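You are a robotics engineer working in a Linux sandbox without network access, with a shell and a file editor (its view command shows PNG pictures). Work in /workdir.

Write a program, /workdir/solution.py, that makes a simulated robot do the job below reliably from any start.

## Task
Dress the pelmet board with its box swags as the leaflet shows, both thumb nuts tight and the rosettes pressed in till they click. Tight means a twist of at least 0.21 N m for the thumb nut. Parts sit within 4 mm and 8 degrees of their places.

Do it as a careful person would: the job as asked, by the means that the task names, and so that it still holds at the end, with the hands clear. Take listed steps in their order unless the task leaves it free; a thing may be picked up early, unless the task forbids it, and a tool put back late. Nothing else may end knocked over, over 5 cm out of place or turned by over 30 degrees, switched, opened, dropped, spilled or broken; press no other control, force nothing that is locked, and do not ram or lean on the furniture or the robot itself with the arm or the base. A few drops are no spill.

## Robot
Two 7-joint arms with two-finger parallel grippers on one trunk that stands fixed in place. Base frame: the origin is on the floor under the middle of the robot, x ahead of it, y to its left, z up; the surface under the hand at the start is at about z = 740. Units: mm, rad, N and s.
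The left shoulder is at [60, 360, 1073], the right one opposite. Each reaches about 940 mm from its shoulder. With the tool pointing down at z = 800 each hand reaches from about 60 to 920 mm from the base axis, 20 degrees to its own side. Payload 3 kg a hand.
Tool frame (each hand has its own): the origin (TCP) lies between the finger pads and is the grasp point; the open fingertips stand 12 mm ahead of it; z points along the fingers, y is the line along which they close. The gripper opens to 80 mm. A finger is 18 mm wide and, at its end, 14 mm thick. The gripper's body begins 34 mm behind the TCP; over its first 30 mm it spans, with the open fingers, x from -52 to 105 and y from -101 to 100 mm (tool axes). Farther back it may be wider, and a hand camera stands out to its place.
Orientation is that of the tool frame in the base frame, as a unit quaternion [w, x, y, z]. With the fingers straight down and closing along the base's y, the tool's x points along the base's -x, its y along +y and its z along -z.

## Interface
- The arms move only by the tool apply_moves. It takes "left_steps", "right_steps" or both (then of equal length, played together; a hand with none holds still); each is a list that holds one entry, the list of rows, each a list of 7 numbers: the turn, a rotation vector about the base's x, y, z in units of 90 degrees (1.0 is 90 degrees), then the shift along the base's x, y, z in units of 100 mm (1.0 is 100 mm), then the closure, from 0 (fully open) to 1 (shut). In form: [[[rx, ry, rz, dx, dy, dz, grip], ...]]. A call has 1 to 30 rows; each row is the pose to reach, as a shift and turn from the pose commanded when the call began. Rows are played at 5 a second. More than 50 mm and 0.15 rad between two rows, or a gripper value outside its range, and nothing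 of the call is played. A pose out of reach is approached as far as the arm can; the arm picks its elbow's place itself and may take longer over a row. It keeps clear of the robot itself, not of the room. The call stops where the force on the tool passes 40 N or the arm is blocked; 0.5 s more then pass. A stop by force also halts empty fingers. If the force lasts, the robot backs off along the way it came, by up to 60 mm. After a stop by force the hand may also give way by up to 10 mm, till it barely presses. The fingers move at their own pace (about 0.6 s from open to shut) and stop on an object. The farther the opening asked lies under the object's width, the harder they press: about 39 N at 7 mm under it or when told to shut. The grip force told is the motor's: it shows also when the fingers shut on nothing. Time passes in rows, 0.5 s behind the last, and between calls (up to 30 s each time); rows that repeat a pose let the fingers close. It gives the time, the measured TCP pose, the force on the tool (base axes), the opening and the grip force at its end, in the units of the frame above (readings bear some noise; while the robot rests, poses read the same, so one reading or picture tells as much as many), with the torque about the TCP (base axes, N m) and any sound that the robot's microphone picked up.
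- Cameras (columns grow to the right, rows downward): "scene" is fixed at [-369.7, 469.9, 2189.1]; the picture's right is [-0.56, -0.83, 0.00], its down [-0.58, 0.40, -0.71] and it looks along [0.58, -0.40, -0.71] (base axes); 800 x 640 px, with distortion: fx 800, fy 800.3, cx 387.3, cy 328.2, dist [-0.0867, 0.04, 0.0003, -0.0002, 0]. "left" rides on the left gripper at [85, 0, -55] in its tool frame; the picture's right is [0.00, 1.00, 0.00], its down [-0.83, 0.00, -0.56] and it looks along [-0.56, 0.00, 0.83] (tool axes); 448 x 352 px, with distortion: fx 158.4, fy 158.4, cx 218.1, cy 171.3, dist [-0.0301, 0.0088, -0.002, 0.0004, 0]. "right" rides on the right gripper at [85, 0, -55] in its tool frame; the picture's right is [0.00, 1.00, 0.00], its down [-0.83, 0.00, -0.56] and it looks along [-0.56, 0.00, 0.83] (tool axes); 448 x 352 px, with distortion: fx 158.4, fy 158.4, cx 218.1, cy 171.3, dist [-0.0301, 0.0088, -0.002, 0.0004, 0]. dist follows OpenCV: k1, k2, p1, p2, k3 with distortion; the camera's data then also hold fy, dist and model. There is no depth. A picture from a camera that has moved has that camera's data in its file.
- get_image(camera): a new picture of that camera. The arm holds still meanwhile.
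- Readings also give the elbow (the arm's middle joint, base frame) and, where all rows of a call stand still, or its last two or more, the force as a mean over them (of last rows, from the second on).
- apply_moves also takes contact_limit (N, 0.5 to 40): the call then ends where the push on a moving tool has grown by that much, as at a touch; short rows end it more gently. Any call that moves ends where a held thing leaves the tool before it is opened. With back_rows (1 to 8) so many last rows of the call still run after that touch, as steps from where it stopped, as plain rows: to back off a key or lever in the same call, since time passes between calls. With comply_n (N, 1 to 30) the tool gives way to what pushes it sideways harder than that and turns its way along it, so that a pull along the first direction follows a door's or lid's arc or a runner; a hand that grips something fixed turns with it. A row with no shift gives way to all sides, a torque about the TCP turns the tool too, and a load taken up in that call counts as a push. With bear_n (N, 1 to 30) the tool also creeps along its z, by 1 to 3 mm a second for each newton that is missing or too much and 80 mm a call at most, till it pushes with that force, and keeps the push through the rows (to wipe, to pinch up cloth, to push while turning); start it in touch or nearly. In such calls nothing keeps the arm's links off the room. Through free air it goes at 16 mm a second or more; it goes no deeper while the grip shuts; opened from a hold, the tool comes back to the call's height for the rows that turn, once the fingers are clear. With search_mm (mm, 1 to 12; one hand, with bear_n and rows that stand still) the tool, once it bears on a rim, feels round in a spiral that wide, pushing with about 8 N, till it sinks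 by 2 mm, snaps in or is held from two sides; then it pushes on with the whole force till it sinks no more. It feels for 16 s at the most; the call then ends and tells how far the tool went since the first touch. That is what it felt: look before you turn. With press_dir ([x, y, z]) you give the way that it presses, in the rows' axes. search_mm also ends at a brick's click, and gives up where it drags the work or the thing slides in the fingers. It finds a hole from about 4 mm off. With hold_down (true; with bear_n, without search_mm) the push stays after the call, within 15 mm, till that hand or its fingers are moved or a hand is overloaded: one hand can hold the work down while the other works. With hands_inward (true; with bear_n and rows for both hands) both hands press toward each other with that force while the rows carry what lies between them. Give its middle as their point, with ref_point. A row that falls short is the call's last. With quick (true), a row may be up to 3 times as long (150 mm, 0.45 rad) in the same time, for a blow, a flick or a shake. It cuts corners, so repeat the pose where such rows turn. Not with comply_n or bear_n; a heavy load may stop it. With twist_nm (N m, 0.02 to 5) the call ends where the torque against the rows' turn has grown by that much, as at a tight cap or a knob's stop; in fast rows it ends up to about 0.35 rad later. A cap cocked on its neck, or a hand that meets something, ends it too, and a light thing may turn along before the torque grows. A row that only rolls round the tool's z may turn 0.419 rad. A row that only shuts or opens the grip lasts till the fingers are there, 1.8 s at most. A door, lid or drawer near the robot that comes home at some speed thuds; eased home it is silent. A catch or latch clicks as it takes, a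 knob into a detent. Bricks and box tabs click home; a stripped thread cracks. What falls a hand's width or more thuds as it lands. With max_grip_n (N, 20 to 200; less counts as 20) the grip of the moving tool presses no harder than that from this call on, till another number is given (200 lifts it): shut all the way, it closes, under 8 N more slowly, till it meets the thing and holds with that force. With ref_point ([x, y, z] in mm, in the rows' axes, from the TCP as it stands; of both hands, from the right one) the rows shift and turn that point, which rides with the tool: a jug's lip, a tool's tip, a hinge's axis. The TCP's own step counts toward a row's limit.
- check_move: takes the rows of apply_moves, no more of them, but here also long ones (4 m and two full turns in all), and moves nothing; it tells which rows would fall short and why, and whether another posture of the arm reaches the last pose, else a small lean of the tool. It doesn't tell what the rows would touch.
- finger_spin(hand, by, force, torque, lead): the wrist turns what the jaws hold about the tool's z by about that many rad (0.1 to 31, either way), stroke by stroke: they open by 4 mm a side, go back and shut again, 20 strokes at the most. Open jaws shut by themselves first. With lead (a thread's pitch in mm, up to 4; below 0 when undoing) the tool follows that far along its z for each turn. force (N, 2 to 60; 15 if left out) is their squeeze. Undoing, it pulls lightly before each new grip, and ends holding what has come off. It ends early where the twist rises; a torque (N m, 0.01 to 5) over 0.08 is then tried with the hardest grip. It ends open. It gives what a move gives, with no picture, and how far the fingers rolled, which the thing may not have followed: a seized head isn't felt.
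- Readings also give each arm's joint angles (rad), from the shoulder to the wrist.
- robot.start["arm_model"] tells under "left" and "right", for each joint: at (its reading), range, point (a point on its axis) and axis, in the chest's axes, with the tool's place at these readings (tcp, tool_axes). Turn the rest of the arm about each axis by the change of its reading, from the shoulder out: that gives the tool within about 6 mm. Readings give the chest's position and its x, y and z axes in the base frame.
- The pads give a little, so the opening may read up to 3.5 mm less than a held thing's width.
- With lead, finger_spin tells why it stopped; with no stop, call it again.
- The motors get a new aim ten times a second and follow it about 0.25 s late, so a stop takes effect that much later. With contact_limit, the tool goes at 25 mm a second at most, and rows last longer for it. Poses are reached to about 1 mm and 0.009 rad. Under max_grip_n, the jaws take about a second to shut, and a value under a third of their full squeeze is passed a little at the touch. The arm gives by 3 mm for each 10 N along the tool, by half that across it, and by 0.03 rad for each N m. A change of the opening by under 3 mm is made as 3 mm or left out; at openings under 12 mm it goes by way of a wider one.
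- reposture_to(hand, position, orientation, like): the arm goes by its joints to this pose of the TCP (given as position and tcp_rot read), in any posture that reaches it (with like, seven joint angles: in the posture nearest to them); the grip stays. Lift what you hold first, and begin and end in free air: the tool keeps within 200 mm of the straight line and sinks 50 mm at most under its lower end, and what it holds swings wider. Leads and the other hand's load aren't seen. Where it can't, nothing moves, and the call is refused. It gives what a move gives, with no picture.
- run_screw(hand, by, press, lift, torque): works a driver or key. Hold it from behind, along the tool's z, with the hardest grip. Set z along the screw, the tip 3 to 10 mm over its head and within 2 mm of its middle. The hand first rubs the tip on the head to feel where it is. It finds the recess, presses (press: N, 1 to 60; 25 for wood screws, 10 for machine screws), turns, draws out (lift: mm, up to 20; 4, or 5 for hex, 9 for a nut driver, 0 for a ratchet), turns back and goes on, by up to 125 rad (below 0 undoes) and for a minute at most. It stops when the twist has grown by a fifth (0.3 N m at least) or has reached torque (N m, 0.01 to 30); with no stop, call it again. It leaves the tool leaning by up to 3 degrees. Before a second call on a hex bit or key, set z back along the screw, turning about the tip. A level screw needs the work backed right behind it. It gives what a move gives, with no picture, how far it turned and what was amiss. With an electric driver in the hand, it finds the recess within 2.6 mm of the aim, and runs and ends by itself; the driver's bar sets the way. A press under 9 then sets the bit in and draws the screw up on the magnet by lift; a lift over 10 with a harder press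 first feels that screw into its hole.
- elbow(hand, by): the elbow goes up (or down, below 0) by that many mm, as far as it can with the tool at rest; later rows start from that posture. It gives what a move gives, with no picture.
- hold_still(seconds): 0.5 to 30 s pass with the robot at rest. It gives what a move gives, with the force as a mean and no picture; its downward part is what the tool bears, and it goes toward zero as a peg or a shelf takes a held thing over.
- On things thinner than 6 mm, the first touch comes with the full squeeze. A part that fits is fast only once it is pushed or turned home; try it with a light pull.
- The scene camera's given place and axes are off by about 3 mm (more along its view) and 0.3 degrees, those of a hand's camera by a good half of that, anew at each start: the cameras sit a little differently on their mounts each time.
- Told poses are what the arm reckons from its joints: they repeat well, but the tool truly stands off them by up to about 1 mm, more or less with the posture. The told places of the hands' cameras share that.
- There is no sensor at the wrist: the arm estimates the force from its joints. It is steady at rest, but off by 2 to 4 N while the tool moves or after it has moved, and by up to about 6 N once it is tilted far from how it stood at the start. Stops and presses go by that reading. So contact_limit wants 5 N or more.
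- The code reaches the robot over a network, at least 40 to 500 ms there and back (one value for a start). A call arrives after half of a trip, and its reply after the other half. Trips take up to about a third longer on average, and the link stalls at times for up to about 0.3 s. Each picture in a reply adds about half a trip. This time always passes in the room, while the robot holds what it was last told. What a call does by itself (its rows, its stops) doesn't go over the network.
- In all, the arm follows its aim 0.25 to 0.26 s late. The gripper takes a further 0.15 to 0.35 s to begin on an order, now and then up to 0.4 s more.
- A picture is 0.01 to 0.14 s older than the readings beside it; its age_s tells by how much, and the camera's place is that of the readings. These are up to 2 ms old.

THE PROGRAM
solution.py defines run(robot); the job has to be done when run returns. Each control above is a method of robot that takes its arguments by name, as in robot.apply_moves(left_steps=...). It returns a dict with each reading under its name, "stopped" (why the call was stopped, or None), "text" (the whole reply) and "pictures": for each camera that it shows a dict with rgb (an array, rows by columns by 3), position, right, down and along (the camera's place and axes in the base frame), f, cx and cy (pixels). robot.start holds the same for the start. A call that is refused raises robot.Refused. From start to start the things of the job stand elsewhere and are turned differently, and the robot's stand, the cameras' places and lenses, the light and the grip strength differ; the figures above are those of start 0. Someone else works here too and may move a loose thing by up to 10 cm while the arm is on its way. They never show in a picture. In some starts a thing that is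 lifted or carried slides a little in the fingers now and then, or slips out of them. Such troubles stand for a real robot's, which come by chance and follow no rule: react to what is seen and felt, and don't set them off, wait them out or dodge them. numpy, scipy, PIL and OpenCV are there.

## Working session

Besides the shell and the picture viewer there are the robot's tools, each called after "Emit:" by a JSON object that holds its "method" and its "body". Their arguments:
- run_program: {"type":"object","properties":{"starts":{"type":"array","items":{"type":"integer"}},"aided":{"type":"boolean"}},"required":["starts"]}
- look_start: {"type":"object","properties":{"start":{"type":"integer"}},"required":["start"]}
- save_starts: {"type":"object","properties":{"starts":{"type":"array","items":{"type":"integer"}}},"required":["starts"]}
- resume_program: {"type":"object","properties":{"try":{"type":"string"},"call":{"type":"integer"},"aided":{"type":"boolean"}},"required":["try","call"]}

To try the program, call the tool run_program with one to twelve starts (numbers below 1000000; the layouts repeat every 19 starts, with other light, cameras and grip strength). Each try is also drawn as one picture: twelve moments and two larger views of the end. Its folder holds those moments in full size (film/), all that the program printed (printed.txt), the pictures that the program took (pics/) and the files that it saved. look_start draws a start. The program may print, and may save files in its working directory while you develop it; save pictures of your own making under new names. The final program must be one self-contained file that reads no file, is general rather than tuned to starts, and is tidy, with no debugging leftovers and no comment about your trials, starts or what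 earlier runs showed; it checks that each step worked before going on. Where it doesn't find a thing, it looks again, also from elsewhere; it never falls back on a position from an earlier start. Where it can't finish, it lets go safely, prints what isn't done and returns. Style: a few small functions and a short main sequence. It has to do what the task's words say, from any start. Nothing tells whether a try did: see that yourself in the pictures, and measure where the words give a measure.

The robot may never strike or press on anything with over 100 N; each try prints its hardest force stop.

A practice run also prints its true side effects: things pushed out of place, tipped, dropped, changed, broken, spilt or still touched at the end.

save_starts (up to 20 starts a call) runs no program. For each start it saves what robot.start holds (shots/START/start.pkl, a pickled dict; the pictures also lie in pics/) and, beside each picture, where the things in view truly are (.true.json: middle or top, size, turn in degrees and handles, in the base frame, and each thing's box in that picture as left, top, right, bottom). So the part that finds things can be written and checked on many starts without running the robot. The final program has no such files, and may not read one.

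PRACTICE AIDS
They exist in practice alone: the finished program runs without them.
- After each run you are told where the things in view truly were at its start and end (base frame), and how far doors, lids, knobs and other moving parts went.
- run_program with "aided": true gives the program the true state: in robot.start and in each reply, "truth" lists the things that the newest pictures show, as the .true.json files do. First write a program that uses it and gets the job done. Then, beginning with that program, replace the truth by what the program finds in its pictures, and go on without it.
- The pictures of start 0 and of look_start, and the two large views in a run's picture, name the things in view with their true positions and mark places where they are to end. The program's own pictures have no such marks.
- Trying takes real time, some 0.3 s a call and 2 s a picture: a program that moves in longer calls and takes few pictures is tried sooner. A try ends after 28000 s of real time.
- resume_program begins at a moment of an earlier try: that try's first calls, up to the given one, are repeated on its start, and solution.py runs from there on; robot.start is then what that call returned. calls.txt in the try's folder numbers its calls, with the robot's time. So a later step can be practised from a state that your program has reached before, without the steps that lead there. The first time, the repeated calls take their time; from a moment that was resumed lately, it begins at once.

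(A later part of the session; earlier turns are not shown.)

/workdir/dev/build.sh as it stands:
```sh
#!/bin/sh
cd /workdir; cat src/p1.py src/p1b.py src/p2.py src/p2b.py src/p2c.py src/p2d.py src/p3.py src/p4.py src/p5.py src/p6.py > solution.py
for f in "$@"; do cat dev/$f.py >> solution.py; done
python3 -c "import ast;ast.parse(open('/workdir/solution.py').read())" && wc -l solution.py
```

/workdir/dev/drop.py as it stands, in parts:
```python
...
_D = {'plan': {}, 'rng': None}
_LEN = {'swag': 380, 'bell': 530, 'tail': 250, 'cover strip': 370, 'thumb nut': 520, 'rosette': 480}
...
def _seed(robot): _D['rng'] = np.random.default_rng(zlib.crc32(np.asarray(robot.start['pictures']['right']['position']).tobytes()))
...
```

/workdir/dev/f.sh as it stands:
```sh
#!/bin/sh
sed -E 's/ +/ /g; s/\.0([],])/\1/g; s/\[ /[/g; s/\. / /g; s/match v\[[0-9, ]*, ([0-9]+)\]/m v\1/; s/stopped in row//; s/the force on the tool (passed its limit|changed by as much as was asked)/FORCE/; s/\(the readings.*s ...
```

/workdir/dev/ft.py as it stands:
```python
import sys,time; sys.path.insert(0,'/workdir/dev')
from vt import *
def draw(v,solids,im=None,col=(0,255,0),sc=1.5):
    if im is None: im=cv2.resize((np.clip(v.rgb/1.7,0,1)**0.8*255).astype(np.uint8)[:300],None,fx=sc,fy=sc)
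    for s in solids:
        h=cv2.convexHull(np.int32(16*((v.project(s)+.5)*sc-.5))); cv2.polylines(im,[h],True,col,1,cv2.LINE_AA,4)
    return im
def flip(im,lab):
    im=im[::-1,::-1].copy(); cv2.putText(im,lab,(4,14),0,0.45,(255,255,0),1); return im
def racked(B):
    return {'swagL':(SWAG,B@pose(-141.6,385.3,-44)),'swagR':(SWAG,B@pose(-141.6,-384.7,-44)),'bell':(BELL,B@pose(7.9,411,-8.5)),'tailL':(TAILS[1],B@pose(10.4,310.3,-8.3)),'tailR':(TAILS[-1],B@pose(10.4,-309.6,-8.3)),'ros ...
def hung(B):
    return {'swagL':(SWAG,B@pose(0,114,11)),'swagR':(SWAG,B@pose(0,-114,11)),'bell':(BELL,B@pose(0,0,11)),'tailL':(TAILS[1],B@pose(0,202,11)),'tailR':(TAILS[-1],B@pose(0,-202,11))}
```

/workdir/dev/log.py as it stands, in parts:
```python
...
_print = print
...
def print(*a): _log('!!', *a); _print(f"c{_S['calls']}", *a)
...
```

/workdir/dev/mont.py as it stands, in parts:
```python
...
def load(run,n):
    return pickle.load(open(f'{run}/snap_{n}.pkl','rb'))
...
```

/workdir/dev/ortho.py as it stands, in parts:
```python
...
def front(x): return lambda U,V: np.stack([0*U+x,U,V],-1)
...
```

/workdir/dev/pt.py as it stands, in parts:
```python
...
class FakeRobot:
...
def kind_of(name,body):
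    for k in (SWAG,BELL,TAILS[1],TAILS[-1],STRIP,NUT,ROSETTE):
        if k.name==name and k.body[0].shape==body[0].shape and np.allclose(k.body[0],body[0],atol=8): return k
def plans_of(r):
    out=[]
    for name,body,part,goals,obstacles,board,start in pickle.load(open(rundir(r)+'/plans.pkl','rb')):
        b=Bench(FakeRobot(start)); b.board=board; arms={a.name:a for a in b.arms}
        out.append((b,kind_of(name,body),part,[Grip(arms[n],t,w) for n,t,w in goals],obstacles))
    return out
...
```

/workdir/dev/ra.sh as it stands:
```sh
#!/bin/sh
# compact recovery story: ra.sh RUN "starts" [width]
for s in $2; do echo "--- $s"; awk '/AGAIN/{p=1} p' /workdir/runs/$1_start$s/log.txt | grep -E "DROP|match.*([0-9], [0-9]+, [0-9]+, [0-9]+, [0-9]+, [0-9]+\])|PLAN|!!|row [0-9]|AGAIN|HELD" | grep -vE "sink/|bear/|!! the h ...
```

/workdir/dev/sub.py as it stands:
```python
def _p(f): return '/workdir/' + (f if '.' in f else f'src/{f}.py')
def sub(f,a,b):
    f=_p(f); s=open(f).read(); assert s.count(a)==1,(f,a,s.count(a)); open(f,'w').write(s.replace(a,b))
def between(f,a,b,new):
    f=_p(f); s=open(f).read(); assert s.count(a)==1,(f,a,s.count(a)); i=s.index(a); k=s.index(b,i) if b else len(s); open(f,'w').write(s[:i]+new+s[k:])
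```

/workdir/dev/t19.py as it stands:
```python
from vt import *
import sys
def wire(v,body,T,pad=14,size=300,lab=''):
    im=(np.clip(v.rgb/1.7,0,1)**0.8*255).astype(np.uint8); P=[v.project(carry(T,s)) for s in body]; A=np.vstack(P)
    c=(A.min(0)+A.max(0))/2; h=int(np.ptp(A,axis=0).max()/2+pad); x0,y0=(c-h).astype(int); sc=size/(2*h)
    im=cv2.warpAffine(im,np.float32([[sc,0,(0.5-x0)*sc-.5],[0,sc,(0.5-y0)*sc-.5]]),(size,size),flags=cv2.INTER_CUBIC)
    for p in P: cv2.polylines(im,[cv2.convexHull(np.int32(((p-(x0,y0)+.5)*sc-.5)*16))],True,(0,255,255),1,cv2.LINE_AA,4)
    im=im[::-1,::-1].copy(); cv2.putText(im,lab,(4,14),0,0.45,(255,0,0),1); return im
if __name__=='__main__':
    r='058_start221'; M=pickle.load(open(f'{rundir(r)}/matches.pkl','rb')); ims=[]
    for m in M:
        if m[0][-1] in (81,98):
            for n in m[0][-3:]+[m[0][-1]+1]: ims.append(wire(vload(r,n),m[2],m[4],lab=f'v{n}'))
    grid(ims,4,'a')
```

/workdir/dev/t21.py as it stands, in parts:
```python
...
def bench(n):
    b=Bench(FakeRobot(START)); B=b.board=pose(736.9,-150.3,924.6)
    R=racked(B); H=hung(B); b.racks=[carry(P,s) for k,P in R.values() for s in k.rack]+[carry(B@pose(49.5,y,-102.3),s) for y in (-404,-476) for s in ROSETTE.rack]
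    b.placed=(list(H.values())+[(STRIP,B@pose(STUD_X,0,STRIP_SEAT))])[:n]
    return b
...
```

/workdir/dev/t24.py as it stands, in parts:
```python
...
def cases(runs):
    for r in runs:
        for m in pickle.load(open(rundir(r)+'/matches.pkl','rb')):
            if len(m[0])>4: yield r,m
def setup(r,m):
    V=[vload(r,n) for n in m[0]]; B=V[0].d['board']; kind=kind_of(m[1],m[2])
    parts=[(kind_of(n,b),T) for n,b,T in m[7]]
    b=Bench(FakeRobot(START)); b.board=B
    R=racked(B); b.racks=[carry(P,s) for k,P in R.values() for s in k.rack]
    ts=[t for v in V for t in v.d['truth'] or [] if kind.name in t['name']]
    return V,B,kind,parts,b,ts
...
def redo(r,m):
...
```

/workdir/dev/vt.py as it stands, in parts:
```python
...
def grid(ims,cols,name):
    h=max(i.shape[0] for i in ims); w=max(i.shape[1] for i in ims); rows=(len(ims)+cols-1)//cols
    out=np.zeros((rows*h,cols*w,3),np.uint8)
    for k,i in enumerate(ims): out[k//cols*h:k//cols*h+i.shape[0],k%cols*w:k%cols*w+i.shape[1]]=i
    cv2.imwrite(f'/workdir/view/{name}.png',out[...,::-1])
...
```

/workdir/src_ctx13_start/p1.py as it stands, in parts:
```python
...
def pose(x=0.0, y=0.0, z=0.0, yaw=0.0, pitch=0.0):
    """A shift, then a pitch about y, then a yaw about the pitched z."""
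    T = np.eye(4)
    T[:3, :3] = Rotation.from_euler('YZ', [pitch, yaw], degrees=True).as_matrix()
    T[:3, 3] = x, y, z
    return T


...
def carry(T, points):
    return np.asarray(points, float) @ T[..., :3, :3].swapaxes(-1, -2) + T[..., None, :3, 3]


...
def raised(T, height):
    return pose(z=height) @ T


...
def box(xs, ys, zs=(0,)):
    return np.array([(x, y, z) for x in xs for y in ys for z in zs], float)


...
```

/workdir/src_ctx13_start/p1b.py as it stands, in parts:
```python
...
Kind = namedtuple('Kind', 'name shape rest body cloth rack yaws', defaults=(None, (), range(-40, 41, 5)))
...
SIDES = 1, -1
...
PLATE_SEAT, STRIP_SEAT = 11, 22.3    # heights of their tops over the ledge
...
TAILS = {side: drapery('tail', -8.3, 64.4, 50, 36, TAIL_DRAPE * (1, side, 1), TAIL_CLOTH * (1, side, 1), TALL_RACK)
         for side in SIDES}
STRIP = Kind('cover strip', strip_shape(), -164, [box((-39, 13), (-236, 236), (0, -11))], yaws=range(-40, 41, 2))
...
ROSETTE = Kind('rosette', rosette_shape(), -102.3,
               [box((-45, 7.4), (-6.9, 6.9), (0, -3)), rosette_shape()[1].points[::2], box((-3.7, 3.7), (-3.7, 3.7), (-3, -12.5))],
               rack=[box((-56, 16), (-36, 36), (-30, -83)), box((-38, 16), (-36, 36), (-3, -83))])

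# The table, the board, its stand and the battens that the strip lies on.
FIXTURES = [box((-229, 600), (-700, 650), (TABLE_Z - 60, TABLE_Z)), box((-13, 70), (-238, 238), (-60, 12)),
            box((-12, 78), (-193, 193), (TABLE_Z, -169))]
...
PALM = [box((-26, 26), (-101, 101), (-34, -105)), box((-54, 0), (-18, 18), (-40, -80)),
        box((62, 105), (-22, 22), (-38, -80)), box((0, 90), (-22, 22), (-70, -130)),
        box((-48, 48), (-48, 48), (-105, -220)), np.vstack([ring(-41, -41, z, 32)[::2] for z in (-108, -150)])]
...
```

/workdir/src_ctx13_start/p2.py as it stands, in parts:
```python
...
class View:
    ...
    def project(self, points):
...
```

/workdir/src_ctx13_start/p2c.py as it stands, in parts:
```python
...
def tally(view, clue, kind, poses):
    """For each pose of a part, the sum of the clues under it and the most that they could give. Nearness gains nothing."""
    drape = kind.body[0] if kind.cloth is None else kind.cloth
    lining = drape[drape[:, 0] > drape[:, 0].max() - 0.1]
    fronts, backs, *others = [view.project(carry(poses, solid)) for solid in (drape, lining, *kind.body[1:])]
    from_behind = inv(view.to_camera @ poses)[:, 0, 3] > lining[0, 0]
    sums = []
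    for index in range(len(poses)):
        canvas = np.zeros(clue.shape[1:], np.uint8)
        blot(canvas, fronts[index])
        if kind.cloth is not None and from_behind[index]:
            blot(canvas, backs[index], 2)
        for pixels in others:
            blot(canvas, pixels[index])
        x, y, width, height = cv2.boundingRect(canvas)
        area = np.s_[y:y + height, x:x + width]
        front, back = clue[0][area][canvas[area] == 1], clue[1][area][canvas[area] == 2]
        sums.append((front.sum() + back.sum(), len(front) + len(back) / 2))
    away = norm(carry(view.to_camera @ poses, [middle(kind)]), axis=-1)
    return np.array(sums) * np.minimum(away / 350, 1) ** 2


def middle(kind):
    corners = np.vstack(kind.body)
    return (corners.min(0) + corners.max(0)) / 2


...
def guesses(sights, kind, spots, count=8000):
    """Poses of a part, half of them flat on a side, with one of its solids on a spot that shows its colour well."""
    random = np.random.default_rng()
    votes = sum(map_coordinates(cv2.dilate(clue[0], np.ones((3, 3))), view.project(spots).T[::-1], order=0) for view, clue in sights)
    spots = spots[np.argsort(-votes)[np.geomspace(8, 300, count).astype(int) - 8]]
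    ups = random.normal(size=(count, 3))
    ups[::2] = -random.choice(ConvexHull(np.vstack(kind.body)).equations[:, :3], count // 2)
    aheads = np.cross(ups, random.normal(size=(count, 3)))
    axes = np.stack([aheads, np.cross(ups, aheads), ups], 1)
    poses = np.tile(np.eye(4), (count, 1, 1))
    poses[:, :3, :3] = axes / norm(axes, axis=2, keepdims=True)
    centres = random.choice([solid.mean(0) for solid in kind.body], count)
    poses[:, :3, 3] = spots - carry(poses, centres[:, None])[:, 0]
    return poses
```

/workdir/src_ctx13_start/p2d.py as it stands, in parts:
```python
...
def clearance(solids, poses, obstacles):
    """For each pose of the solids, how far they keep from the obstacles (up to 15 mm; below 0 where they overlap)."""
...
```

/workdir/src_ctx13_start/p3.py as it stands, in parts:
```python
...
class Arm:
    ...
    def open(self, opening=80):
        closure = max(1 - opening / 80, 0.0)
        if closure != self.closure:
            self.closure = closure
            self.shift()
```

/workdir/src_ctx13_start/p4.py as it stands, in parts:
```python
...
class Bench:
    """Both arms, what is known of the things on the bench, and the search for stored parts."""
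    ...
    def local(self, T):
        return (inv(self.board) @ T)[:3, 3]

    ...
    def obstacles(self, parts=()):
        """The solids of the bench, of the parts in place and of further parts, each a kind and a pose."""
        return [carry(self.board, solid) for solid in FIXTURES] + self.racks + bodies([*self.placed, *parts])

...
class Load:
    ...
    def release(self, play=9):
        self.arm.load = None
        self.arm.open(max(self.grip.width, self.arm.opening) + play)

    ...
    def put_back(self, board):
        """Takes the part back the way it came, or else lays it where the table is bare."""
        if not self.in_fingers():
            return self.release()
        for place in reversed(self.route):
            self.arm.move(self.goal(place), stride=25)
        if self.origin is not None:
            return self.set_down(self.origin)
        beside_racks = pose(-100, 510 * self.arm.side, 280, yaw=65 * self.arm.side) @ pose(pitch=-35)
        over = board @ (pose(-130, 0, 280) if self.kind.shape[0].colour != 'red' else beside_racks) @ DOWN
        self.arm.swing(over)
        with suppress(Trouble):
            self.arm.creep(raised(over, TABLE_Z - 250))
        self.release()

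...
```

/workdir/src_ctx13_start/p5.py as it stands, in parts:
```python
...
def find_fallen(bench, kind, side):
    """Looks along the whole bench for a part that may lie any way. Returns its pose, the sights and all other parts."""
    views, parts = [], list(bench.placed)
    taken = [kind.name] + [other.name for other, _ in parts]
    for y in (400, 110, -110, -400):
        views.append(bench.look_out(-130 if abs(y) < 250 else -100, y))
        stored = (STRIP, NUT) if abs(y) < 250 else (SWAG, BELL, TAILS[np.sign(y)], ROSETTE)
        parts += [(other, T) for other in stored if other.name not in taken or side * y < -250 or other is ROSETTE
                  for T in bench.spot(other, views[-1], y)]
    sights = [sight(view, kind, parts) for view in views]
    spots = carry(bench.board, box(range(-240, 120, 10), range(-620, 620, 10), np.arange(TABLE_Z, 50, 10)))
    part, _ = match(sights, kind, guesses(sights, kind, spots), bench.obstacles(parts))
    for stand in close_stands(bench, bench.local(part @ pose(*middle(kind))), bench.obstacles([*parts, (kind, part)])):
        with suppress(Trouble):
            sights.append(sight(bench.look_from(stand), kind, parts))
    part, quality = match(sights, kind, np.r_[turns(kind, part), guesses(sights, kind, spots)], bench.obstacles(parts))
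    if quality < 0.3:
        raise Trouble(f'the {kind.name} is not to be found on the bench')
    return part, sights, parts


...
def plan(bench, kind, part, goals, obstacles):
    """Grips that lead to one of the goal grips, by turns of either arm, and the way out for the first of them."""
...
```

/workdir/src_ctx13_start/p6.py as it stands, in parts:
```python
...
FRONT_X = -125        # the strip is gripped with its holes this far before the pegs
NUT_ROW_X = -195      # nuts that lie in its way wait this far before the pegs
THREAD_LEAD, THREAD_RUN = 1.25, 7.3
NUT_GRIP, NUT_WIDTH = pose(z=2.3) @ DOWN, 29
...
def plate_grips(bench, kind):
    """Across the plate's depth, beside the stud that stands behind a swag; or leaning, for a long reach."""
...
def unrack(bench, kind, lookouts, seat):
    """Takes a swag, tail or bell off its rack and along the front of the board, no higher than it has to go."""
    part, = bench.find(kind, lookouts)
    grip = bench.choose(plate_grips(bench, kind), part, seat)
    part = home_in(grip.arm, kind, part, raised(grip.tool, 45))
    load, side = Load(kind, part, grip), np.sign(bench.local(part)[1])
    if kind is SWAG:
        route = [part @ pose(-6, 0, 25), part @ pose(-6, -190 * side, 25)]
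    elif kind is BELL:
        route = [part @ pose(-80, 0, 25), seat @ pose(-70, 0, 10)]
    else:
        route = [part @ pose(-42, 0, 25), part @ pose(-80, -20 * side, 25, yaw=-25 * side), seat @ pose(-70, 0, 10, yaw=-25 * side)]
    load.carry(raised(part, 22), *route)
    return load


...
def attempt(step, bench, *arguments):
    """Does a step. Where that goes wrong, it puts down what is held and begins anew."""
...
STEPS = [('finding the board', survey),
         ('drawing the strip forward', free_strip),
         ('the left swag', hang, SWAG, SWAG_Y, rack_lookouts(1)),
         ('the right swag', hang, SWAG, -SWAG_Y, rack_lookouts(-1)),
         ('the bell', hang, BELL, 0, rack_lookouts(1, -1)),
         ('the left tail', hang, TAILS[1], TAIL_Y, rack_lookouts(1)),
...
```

View /workdir/view/a.png

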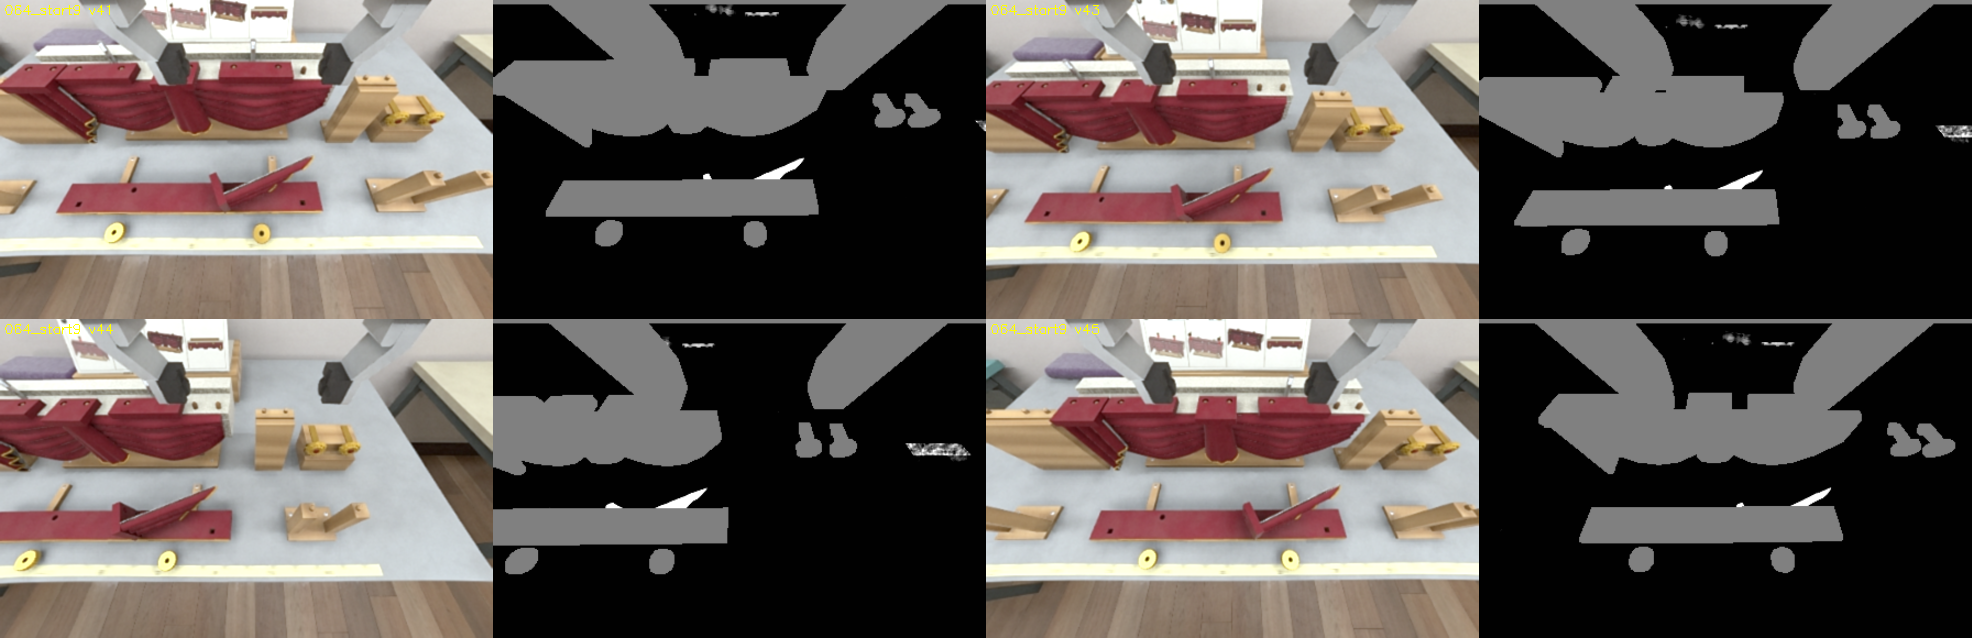

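```bash
cd /workdir/dev && cat > t25.py <<'E'
import os; os.environ['OMP_NUM_THREADS']=os.environ['OPENBLAS_NUM_THREADS']='1'
from t24 import *
cv2.setNumThreads(1)
SET={'064_start9':(45,55),'064_start3':(38,61,83,103,114,136),'064_start1':(45,78),'064_start15':(43,),'064_start2':(45,78),'064_start5':(61,84),'064_start7':(40,),'064_start8':(40,62),
 '063_start0':(25,40),'063_start1':(27,73),'063_start3':(25,),'063_start4':(25,46),'063_start5':(25,),'063_start6':(25,),'062_start213':(9,28,58),'051_start0':(38,62),'051_start10':(57,),'051_start7':(41,91),'051_start8':(74,),'051_start9':(60,)}
C=[(r,m) for r,m in cases(SET) if m[0][-1] in SET[r]]
k=int(sys.argv[1])
for r,m in C[k::2]: redo(r,m)
E
cat > t25.sh <<'E'
cd /workdir/dev; python3 t25.py 0 > /tmp/o0 2>&1 & python3 t25.py 1 > /tmp/o1 2>&1; wait; cat /tmp/o0 /tmp/o1 | sort > /tmp/$1; cat /tmp/$1 | sed -E 's/ +/ /g; s/\.([] ])/\1/g'
E
time sh t25.sh base
```

```text
 ~~~~^^^^^
 ~~~~^^^^^
 ~~~~~^^^^^^^^^^^^^^
 ~~~~~^^^^^^^^^^^^^^
 S=[sight(v,kind,parts) for v in V]; t=time.time()
 S=[sight(v,kind,parts) for v in V]; t=time.time()
 for r,m in C[k::2]: redo(r,m)
 for r,m in C[k::2]: redo(r,m)
 File "/workdir/dev/t24.py", line 22, in redo
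 File "/workdir/dev/t24.py", line 22, in redo
 File "/workdir/dev/t25.py", line 8, in <module>
 File "/workdir/dev/t25.py", line 8, in <module>
 File "<string>", line 292, in bodies
 File "<string>", line 292, in bodies
 File "<string>", line 464, in sight
 File "<string>", line 464, in sight
062 213 28 rose q 0.54/0.59 [ -65 -250 -170] t164 err 2/3 dt 2
062 213 58 rose q 0.43/0.53 [ -97 1 -170] t136 err 3/4 dt 2
062 213 9 rose q 0.49/0.54 [ -88 82 -168] t129 err 4/3 dt -5
063 0 25 swag q 0.58/0.59 [-131 181 -164] t83 err 3/3 dt 2
063 0 40 swag q 0.94/0.83 [ -60 88 -166] t74 err 3/3 dt -2
063 1 27 swag q 0.53/0.52 [-118 207 -166] t90 err 4/4 dt 1
063 1 73 swag q 0.86/0.81 [ -83 -173 -166] t89 err 2/4 dt -2
063 3 25 swag q 0.93/0.85 [ -50 166 -165] t76 err 1/1 dt -2
063 4 25 swag q 0.46/0.49 [ 64 -55 -59] t36 err 1113/1095 dt -43
063 4 46 swag q 0.29/0.36 [ -24 -119 38] t32 err 1215/1158 dt -47
063 5 25 swag q 0.94/0.81 [ -40 87 -119] t20 err 4/4 dt -0
063 6 25 swag q 0.64/0.73 [-157 286 -119] t3 err 4/4 dt -1
064 1 45 tail q 0.76/0.68 [ -49 -154 -178] t75 err 2/5 dt -2
064 1 78 tail q 0.54/0.57 [ -8 -170 -174] t77 err 4/2 dt -0
064 15 43 tail q 0.77/0.84 [ -58 231 -153] t83 err 2/1 dt 1
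064 2 45 tail q 0.68/0.64 [ -35 -144 -173] t79 err 2/2 dt 0
064 2 78 tail q 0.42/0.48 [ -6 -173 -173] t68 err 5/4 dt 0
064 3 103 tail q 0.79/0.71 [ -53 -202 -178] t76 err 2/3 dt -1
064 3 114 tail q 0.63/0.65 [ -3 -188 -178] t76 err 2/4 dt -1
064 3 136 tail q 0.11/0.15 [-155 -197 -167] t70 err 40/8 dt 1
064 3 38 bell q 0.62/0.63 [ -73 102 -133] t19 err 3/2 dt 1
064 3 61 tail q 0.76/0.68 [ -74 101 -175] t80 err 0/1 dt 1
064 3 83 tail q 0.45/0.44 [-155 109 -169] t85 err 3/3 dt 3
064 5 61 tail q 0.33/0.40 [-112 233 -132] t91 err 3/3 dt 1
064 5 84 tail q 0.72/0.72 [ -35 -107 -171] t81 err 4/4 dt 0
064 7 40 tail q 0.76/0.75 [ -54 243 -153] t85 err 2/1 dt 2
064 8 40 tail q 0.77/0.77 [ -51 119 -177] t77 err 3/3 dt 0
064 8 62 tail q 0.66/0.68 [ -31 131 -174] t72 err 5/6 dt -1
064 9 45 tail q 0.14/0.12 [ 89 -241 52] t52 err 277/291 dt -38
064 9 55 tail q 0.14/0.16 [-114 -129 -128] t92 err 8/7 dt 2
AttributeError: 'NoneType' object has no attribute 'body'
AttributeError: 'NoneType' object has no attribute 'body'
Traceback (most recent call last):
Traceback (most recent call last):
real	5m42.324s
user	11m4.802s
sys	0m2.383s
```

```bash
cd /workdir && python3 - <<'E'
import json,glob
for s in (0,9,5):
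  seen=set()
  for f in glob.glob(f'shots/{s}/**/*.true.json',recursive=True):
    d=json.load(open(f)); d=d if isinstance(d,list) else d.get('things',d)
    for t in d:
        if t['name'] not in seen and not any(w in t['name'] for w in ('swag','tail','nut','rosette','bell','strip')): seen.add(t['name']); print(s,t['name'],[round(v) for v in t.get('centre',t.get('top',[]))],t.get('size'))
E
```

```text
(no output)
```

```bash
cd /workdir && ls shots/0 shots/0/pics; python3 - <<'E'
import json,glob
f=glob.glob('shots/0/**/*scene.true.json',recursive=True)[0]
d=json.load(open(f)); print(type(d)); 
for t in d if isinstance(d,list) else d.get('things',[]): print(t['name'],t.get('centre'),t.get('size'))
E
```

```text
shots/0:
pics
start.pkl

shots/0/pics:
000_left.json
000_left.png
000_left.true.json
000_right.json
000_right.png
000_right.true.json
000_scene.json
000_scene.png
000_scene.true.json
<class 'dict'>
sample swag [587.0, 235.0, 815.0] [222.0, 43.0, 134.0]
sample swag [587.0, -535.0, 815.0] [222.0, 43.0, 134.0]
pleated tail [733.0, 160.0, 832.0] [64.0, 50.0, 171.0]
pleated tail [733.0, -460.0, 832.0] [64.0, 50.0, 171.0]
fabric bell [732.0, 260.0, 858.0] [64.0, 53.0, 119.0]
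cover strip [647.0, -173.0, 756.0] [472.0, 52.0, 12.0]
thumb nut [576.0, -149.0, 747.0] [30.0, 30.0, 15.0]
gold rosette [760.0, -554.0, 814.0] [44.0, 63.0, 44.0]
thumb nut [548.0, -91.0, 747.0] [30.0, 30.0, 15.0]
gold rosette [760.0, -626.0, 814.0] [44.0, 63.0, 44.0]
```

View /workdir/start0/pics/000_scene.png

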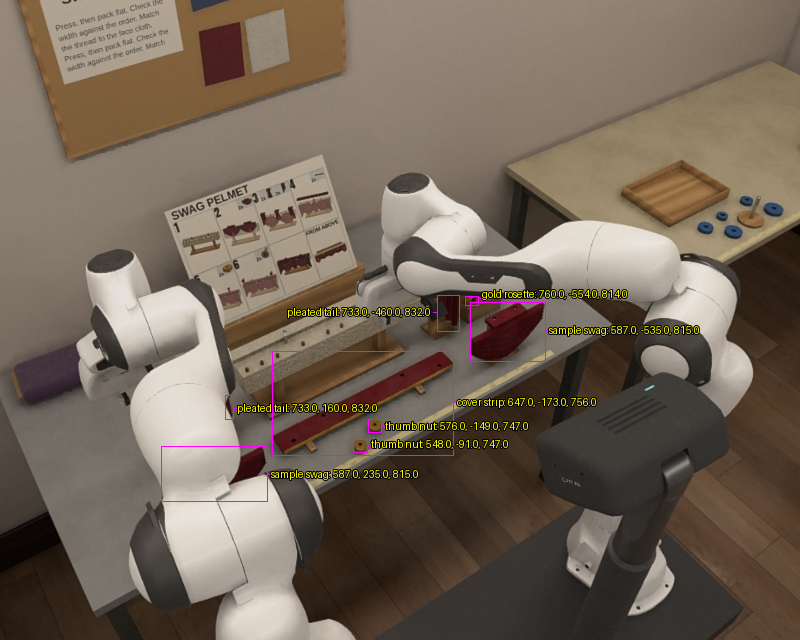

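```bash
cd /workdir/dev && python3 - <<'E'
from sub import *
sub('p1b',"\n# The table, the board, its stand","LEAFLET = Kind('leaflet', [], 0, [box((110, 200), (-300, 300), (-20, 400))])    # its red drawings are no parts\n\n# The table, the board, its stand")
sub('p5',"views, parts = [], list(bench.placed)","views, parts = [], [*bench.placed, (LEAFLET, bench.board)]")
sub('p2c',"sums.append((front.sum() + back.sum(), len(front) + len(back) / 2))","sums.append((front.sum() + back.sum(), np.count_nonzero(front) + np.count_nonzero(back) / 2))")
sub('p2c',"""    centres = random.choice([solid.mean(0) for solid in kind.body], count)
    poses[:, :3, 3] = spots - carry(poses, centres[:, None])[:, 0]""","""    anchors = random.choice(np.vstack([np.linspace(solid.mean(0), solid, 4, endpoint=False).reshape(-1, 3) for solid in kind.body]), count)
    poses[:, :3, 3] = spots - carry(poses, anchors[:, None])[:, 0]""")
sub('p2c',"with one of its solids on a spot","with some point of it on a spot")
sub('dev/t24.py',"parts=[(kind_of(n,b),T) for n,b,T in m[7]]","parts=[(kind_of(n,b),T) for n,b,T in m[7] if n!='leaflet']+[(LEAFLET,B)]")
sub('dev/t25.py',",'051_start0':(38,62),'051_start10':(57,),'051_start7':(41,91),'051_start8':(74,),'051_start9':(60,)","")
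E
time sh t25.sh new
```

```text
062 213 28 rose q 0.54/0.59 [ -64 -249 -171] t164 err 3/4 dt 2
062 213 58 rose q 0.42/0.53 [ -97 1 -170] t137 err 3/4 dt 3
062 213 9 rose q 0.49/0.55 [ -88 82 -168] t130 err 3/3 dt -4
063 0 25 swag q 0.91/0.93 [-131 181 -164] t82 err 3/3 dt 1
063 0 40 swag q 0.93/0.93 [ -59 88 -166] t74 err 3/2 dt -2
063 1 27 swag q 0.90/0.91 [-117 208 -167] t89 err 4/4 dt 0
063 1 73 swag q 0.93/0.93 [ -83 -173 -166] t89 err 3/4 dt -2
063 3 25 swag q 0.93/0.92 [ -49 165 -165] t76 err 1/1 dt -2
063 4 25 swag q 0.10/0.50 [-27 201 52] t128 err 1518/1080 dt 49
063 4 46 swag q 0.07/0.04 [ 87 -617 61] t44 err 1515/1490 dt -35
063 5 25 swag q 0.94/0.96 [ -40 87 -119] t20 err 4/4 dt 0
063 6 25 swag q 0.81/0.90 [-157 287 -120] t3 err 6/5 dt -1
064 1 45 tail q 0.79/0.75 [ -50 -155 -178] t75 err 2/4 dt -2
064 1 78 tail q 0.79/0.75 [ -6 -168 -175] t76 err 6/4 dt -1
064 15 43 tail q 0.77/0.84 [ -58 231 -152] t83 err 2/2 dt 1
064 2 45 tail q 0.78/0.77 [ -36 -144 -172] t80 err 2/2 dt 1
064 2 78 tail q 0.82/0.83 [ -6 -173 -173] t68 err 5/3 dt 0
064 3 103 tail q 0.78/0.78 [ -53 -203 -178] t76 err 1/3 dt -1
064 3 114 tail q 0.81/0.81 [ -4 -189 -178] t76 err 1/3 dt -1
064 3 136 tail q 0.59/0.43 [-158 -201 -160] t71 err 42/14 dt 2
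064 3 38 bell q 0.85/0.90 [ -73 102 -134] t20 err 4/1 dt 2
064 3 61 tail q 0.76/0.73 [ -73 100 -176] t79 err 2/2 dt 0
064 3 83 tail q 0.88/0.90 [-155 108 -169] t85 err 3/3 dt 3
064 5 61 tail q 0.79/0.80 [-112 233 -132] t91 err 5/3 dt 1
064 5 84 tail q 0.80/0.79 [ -36 -107 -171] t81 err 5/3 dt 0
064 7 40 tail q 0.76/0.80 [ -53 243 -153] t84 err 3/1 dt 1
064 8 40 tail q 0.78/0.79 [ -51 119 -177] t77 err 2/2 dt -0
064 8 62 tail q 0.83/0.82 [ -32 132 -174] t72 err 5/5 dt -1
064 9 45 tail q 0.77/0.82 [-114 -129 -128] t92 err 7/6 dt 2
064 9 55 tail q 0.68/0.63 [ -15 -155 46] t110 err 203/201 dt 20
real	5m56.155s
user	11m36.331s
sys	0m2.211s
```

```bash
cd /workdir/dev && grep -n "LEAFLET\|count_nonzero\|anchors" ../src/*.py | cut -c1-150; cat > t26.py <<'E'
from t24 import *
import t19
ims=[]
for r,last in (('064_start9',55),('063_start4',25)):
    m=[m for _,m in cases([r]) if m[0][-1]==last][0]
    V,S,T,kind=redo(r,m)
    print([tally(v,c,kind,T[None])[0].round(0).tolist() for v,c in S])
    for v,c in S[-3:]:
        k=np.uint8(np.dstack([128+127*c[0]]*3)).copy()
        for s in kind.body: cv2.polylines(k,[cv2.convexHull(np.int32(v.project(carry(T,s))))],True,(255,0,0),1)
        ims.append(k[:290][::-1,::-1])
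grid(ims,3,'a')
E
python3 t26.py
```

```text
../src/p1b.py:82:LEAFLET = Kind('leaflet', [], 0, [box((110, 200), (-300, 300), (-20, 400))])    # its red drawings are no parts
../src/p2c.py:36:        sums.append((front.sum() + back.sum(), np.count_nonzero(front) + np.count_nonzero(back) / 2))
../src/p2c.py:108:    anchors = random.choice(np.vstack([np.linspace(solid.mean(0), solid, 4, endpoint=False).reshape(-1, 3) for solid in kind.body]),
../src/p2c.py:109:    poses[:, :3, 3] = spots - carry(poses, anchors[:, None])[:, 0]
../src/p5.py:26:    views, parts = [], [*bench.placed, (LEAFLET, bench.board)]
064 9 55 tail q 0.80/0.81 [-114. -130. -128.] t92 err 6/7 dt 2
[[0.0, 0.0], [184.0, 233.0], [223.0, 262.0], [246.0, 256.0], [192.0, 225.0], [265.0, 298.0], [174.0, 211.0]]
063 4 25 swag q 0.10/0.46 [-18. 216.  49.] t131 err 1506/1078 dt 52
[[946.0, 2190.0], [409.0, 1363.0], [1246.0, 2048.0], [0.0, 0.0], [924.0, 1504.0], [0.0, 0.0], [1363.0, 3344.0]]
```

View /workdir/view/a.png

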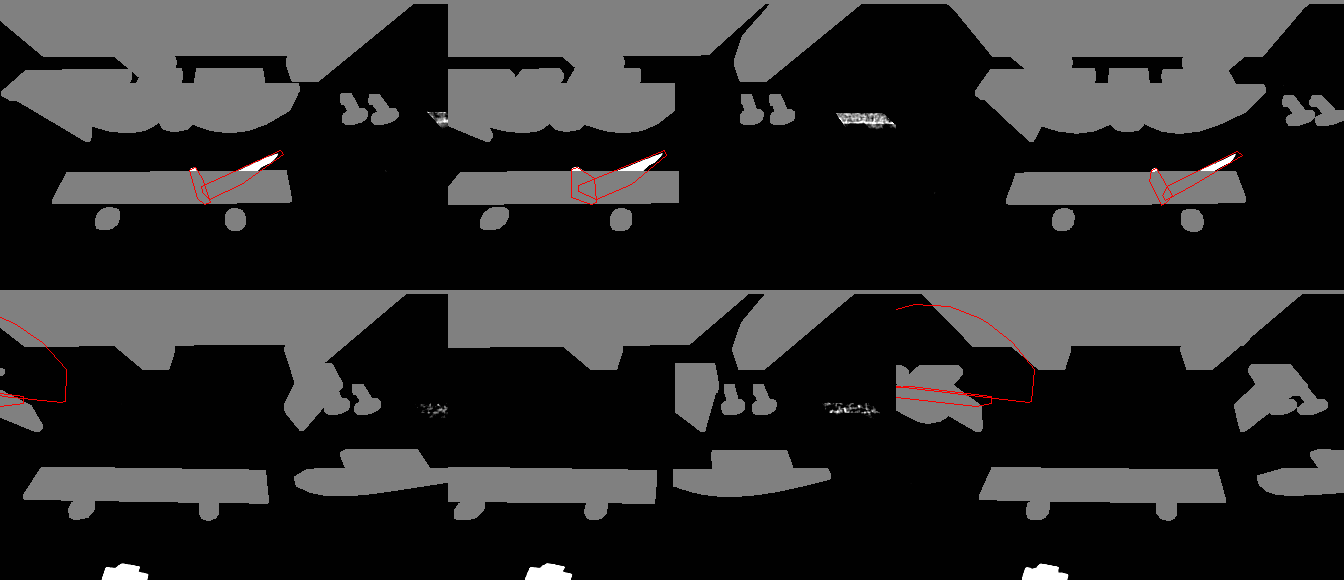

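```bash
cd /workdir/dev && python3 - <<'E'
from sub import *
sub('p2c',"sums.append((front.sum() + back.sum(), np.count_nonzero(front) + np.count_nonzero(back) / 2))",
"lined = min(back.sum(), 4 * max(front.sum(), 0))\n        sums.append((front.sum() + lined, np.count_nonzero(front) + np.count_nonzero(back) / 2))")
sub('p2c','''For each pose of a part, the sum of the clues under it and the most that they could give. Nearness gains nothing."""''','''For each pose of a part, the sum of the clues under it and the most that they could give.

    Nearness gains nothing, and a lining counts only beside the part's colour.
    """''')
E
time sh t25.sh new2 | cut -c1-80
```

```text
062 213 28 rose q 0.54/0.59 [ -64 -249 -171] t165 err 3/4 dt 3
062 213 58 rose q 0.43/0.53 [ -97 1 -169] t136 err 3/4 dt 2
062 213 9 rose q 0.49/0.55 [ -87 82 -169] t130 err 3/3 dt -4
063 0 25 swag q 0.92/0.93 [-131 180 -164] t83 err 3/3 dt 2
063 0 40 swag q 0.94/0.93 [ -59 89 -166] t74 err 3/2 dt -2
063 1 27 swag q 0.89/0.92 [-118 207 -166] t90 err 4/4 dt 1
063 1 73 swag q 0.93/0.93 [ -83 -173 -166] t89 err 3/4 dt -2
063 3 25 swag q 0.94/0.92 [ -50 166 -164] t76 err 1/1 dt -2
063 4 25 swag q 0.08/0.08 [-329 392 -111] t40 err 846/818 dt -39
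063 4 46 swag q 0.07/0.08 [-360 383 -107] t42 err 894/816 dt -37
063 5 25 swag q 0.94/0.96 [ -40 87 -120] t20 err 4/4 dt -0
063 6 25 swag q 0.85/0.91 [-158 284 -118] t3 err 2/2 dt -1
064 1 45 tail q 0.79/0.75 [ -50 -155 -177] t76 err 2/3 dt -1
064 1 78 tail q 0.79/0.77 [ -6 -169 -175] t77 err 4/3 dt -0
064 15 43 tail q 0.77/0.84 [ -58 231 -152] t83 err 2/2 dt 1
064 2 45 tail q 0.77/0.77 [ -35 -144 -173] t79 err 2/2 dt 0
064 2 78 tail q 0.81/0.81 [ -6 -174 -173] t68 err 4/3 dt 0
064 3 103 tail q 0.78/0.77 [ -53 -202 -178] t76 err 2/3 dt -1
064 3 114 tail q 0.82/0.82 [ -4 -188 -179] t76 err 2/4 dt -1
064 3 136 tail q 0.60/0.66 [-154 -197 -168] t69 err 10/7 dt -0
064 3 38 bell q 0.85/0.91 [ -73 102 -132] t20 err 3/3 dt 2
064 3 61 tail q 0.76/0.73 [ -73 100 -176] t79 err 0/2 dt 0
064 3 83 tail q 0.89/0.89 [-155 108 -169] t85 err 3/2 dt 3
064 5 61 tail q 0.78/0.80 [-112 234 -131] t92 err 3/3 dt 2
064 5 84 tail q 0.79/0.79 [ -36 -107 -171] t81 err 5/2 dt 0
064 7 40 tail q 0.77/0.80 [ -53 243 -153] t84 err 2/1 dt 1
064 8 40 tail q 0.78/0.79 [ -51 119 -177] t77 err 3/3 dt 0
064 8 62 tail q 0.83/0.82 [ -33 131 -174] t73 err 4/4 dt -0
064 9 45 tail q 0.74/0.82 [-114 -129 -128] t92 err 3/7 dt 2
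064 9 55 tail q 0.76/0.82 [-114 -129 -128] t92 err 6/7 dt 2
real	6m9.386s
user	12m1.260s
sys	0m2.020s
```

```bash
cd /workdir; dev/ra.sh 064 "15 5 7 8 1 2" 120 9
```

```text
--- 15
== AGAIN the left tail
 DROP tail near [-62 296 17.]
 c205 m v43 q 0.83 [-58 231 -152.] T [-57 232 -153.] tilt 82 vs 83 
!! the tail lies out of reach
 c233 m v53 q 0.83 [-58 232 -152.] T [-57 232 -153.] tilt 82 vs 83 
!! the tail lies out of reach
--- 5
== AGAIN the bell
 DROP bell near [-42 0 37.]
 c172 m v38 q 0.65 [-55 -4 -126.] T [-56 -3 -128.] tilt 6 vs 7 
 PLAN [(r [-29 0 -6] 58) (l [-32 0 -101] 56) (r [-13 0 5] 48)] down [0.4 0.02 -0.92] out [-33 -0 28.]
 HELD
== AGAIN the left tail
 DROP tail near [-71 291 17.]
 c283 m v61 q 0.40 [-112 234 -131.] T [-109 234 -131.] tilt 90 vs 91 
 PLAN [(r [3 21 -5] 12) (l [-29 16 -134] 30) (r [-14 0 5] 50)] down [-0.03 0.03 -1 ] out [1 -1 30.]
--- 7
== AGAIN the left tail
 c147 t291 l move/apply_ [-71.83 300.77 22.81 0.17 -0.08 -108.18] F [0.5 -0.3 0.2] o 39.1 row 3 (left hand): the held 
!!  3 (left hand): the held thing left the tool
 c182 m v40 q 0.76 [-54 243 -153.] T [-53 244 -153.] tilt 83 vs 84 
 PLAN [(lL [-29 10 -27] 56)] down [0.4 -0.02 -0.92] out [-94 0 23.]
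!! the tail had to be drawn out of a corner
 c226 m v51 q 0.76 [-145 277 -178.] T [-147 278 -176.] tilt 77 vs 78 
 PLAN [(l [-38 -0 -45] 62) (r [-14 0 5] 50)] down [0.15 -0.15 -0.98] out [-28 3 30.]
--- 8
== AGAIN the left tail
 DROP tail near [-70 202 21.]
 c190 m v40 q 0.77 [-51 119 -176.] T [-53 121 -176.] tilt 77 vs 77 
 PLAN [(lL [-31 -27 -9] 39)] down [0.38 0.37 -0.85] out [-97 -7 42.]
 c197 t450 l move/apply_ [-90.48 51.95 -140.62 21.07 -25 6.35] F [1.3 -1.6 1.2] o 57.1 row 11 (left hand): touch 
!!  11 (left hand): FORCE
 c230 m v51 q 0.76 [-49 120 -175.] T [-50 122 -176.] tilt 77 vs 79 
 PLAN [(rL [-30 -20 -22] 62)] down [0.4 0.27 -0.88] out [-99 -5 22.]
 c239 t591 r open/apply_ [-78.18 65.74 -147.61 17.68 -24.61 -7 ] F [0.1 2.3 2.2] o 73.2 row 1 (right hand): FORCE at 4
--- 1
== AGAIN the right tail
 DROP tail near [-70 -202 21.]
 c223 m v45 q 0.68 [-50 -155 -177.] T [-53 -155 -176.] tilt 77 vs 76 
 PLAN [(rL [-29 26 -8] 38)] down [0.28 -0.5 -0.82] out [-95 10 21.]
 c233 t499 r move/apply_ [-103.76 -73.18 -131.31 -29.37 -19.21 -7.13] F [-0.7 0.3 1.2] o 0.0 row 1 (right hand): the h
!!  1 (right hand): the held thing left the tool
 c265 m v56 q 0.69 [-51 -160 -177.] T [-52 -161 -176.] tilt 77 vs 77 
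 PLAN [(lL [-34 21 -11] 40)] down [0.53 -0.15 -0.83] out [-100 3 22.]
 c275 t631 l open/apply_ [-68.67 -93.49 -134.7 -15.72 -30.91 21.41] F [0.2 -1.1 -0.8] o 49.6 row 1 (left hand): FORCE 
--- 2
== AGAIN the right tail
 DROP tail near [-70 -201 22.]
 c215 m v45 q 0.64 [-35 -144 -173.] T [-35 -145 -175.] tilt 79 vs 79 
 PLAN [(lL [-36 19 -12] 34)] down [0.54 -0.21 -0.82] out [-116 4 21.]
 c225 t530 l open/apply_ [-57.42 -82.13 -116.99 -17.55 -31.14 12.53] F [0.2 -0.3 5.7] o 15.8 row 1 (left hand): FORCE 
!! the tail had to be drawn out of a corner
 c260 m v56 q 0.67 [-33 -157 -175.] T [-34 -157 -176.] tilt 78 vs 78 
 PLAN [(rL [-27 22 -15] 54)] down [0.4 -0.37 -0.84] out [-115 7 42.]
!! the tail is not where it was
```

```bash
cd /workdir/dev && python3 - <<'E'
from sub import *
sub('p6',"route = [part @ pose(-42, 0, 25), part @ pose(-80, -20 * side, 25, yaw=-25 * side), seat @ pose(-70, 0, 10, yaw=-25 * side)]",
"route = [part @ pose(-42, 0, 25), part @ pose(TAIL_X - 10, -30 * side, 25), seat @ pose(TAIL_X, 0, 10)]")
sub('p6',"THREAD_LEAD, THREAD_RUN","TAIL_X = -110         # the tails are carried this far before the pegs\nTHREAD_LEAD, THREAD_RUN")
sub('p4',"if self.kind.shape[0].colour != 'red' else beside_racks","if self.kind.cloth is None else beside_racks")
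E
cat > x33.py <<'E'


def run(robot):
    global TAIL_X
    _seed(robot); bench = Bench(robot); rng = _D['rng']
    for number in range(4): attempt(STEPS[number][1], bench, *STEPS[number][2:])
    for number, TAIL_X in zip((5, 6), rng.permutation([-80, -110])):
        _, step, kind, y, lookouts = STEPS[number]
        _LEN['tail'] = 22 + 42 + 2 * abs(TAIL_X + 40) + 95; _D['plan'] = {'tail': 1}; _D['range'] = (0.25, 0.95)
        seat = bench.board @ pose(0, y, PLATE_SEAT)
        try: unrack(bench, kind, lookouts, seat).carry(seat @ pose(-42, 0, 26)); _print('no drop'); return
        except Trouble as t:
            at = [bench.local(a.tool)[:2].round(0) for a in bench.arms if a.load]
            for a in bench.arms:
                if a.load: a.load.release()
        try:
            part, sights, parts = find_fallen(bench, kind, np.sign(y)); L = inv(bench.board) @ part
            _print('X', TAIL_X, 'at', at[0], '->', carry(L, middle(kind))[0].round(0), 'up', (L[2, :3] * (1, np.sign(y), 1)).round(1), end=' ')
            bench.placed.append((kind, part))
            chain, route = plan(bench, kind, part, plate_grips(bench, kind), bench.obstacles(parts))
            _print('LOOSE' if chain[0].loose else len(chain))
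        except Trouble as t: _print('X', TAIL_X, t)
E
cat > /tmp/c.py <<'E'
import sys; sys.path.insert(0,'/workdir/dev')
from pt import *
START=plans_of('047_start1')[0][0].arms[0].robot.start
b=Bench(FakeRobot(START)); B=b.board=pose(736.9,-150.3,924.6)
R=racked(B); H=hung(B); b.racks=[carry(P,s) for k,P in R.values() for s in k.rack]+[carry(B@pose(46.5,y,-102.3),s) for y in (-404,-476) for s in ROSETTE.rack]
b.placed=[H['swagL'],H['swagR'],H['bell'],(STRIP,B@pose(FRONT_X,0,STRIP.rest))]
for side in SIDES:
  for X in (-80,-110):
    kind=TAILS[side]; part=B@pose(10.4,310*side,-8.3); seat=B@pose(0,202*side,11)
    route=[raised(part,22),part @ pose(-42, 0, 25), part @ pose(X - 10, -30 * side, 25), seat @ pose(X, 0, 10), seat@pose(-42,0,26)]
    g=plate_grips(b,kind)[side>0]; out=[]
    for a,c in zip(route,route[1:]):
        Ts=np.array([pose(*(c-a)[:3,3]*s)@a for s in np.linspace(0,1,30)])
        out.append('%.0f/%.0f'%(clearance(PALM,Ts@g.tool,b.obstacles()).min(),clearance(kind.body,Ts,b.obstacles()).min()))
    print(side,X,out)
E
python3 /tmp/c.py; cd ..; dev/build.sh log drop x33
```

```text
1 -80 ['15/0', '15/14', '15/15', '15/13']
1 -110 ['15/0', '15/14', '15/15', '15/14']
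-1 -80 ['15/0', '15/14', '15/15', '15/13']
-1 -110 ['15/0', '15/14', '15/15', '15/14']
1657 solution.py
```

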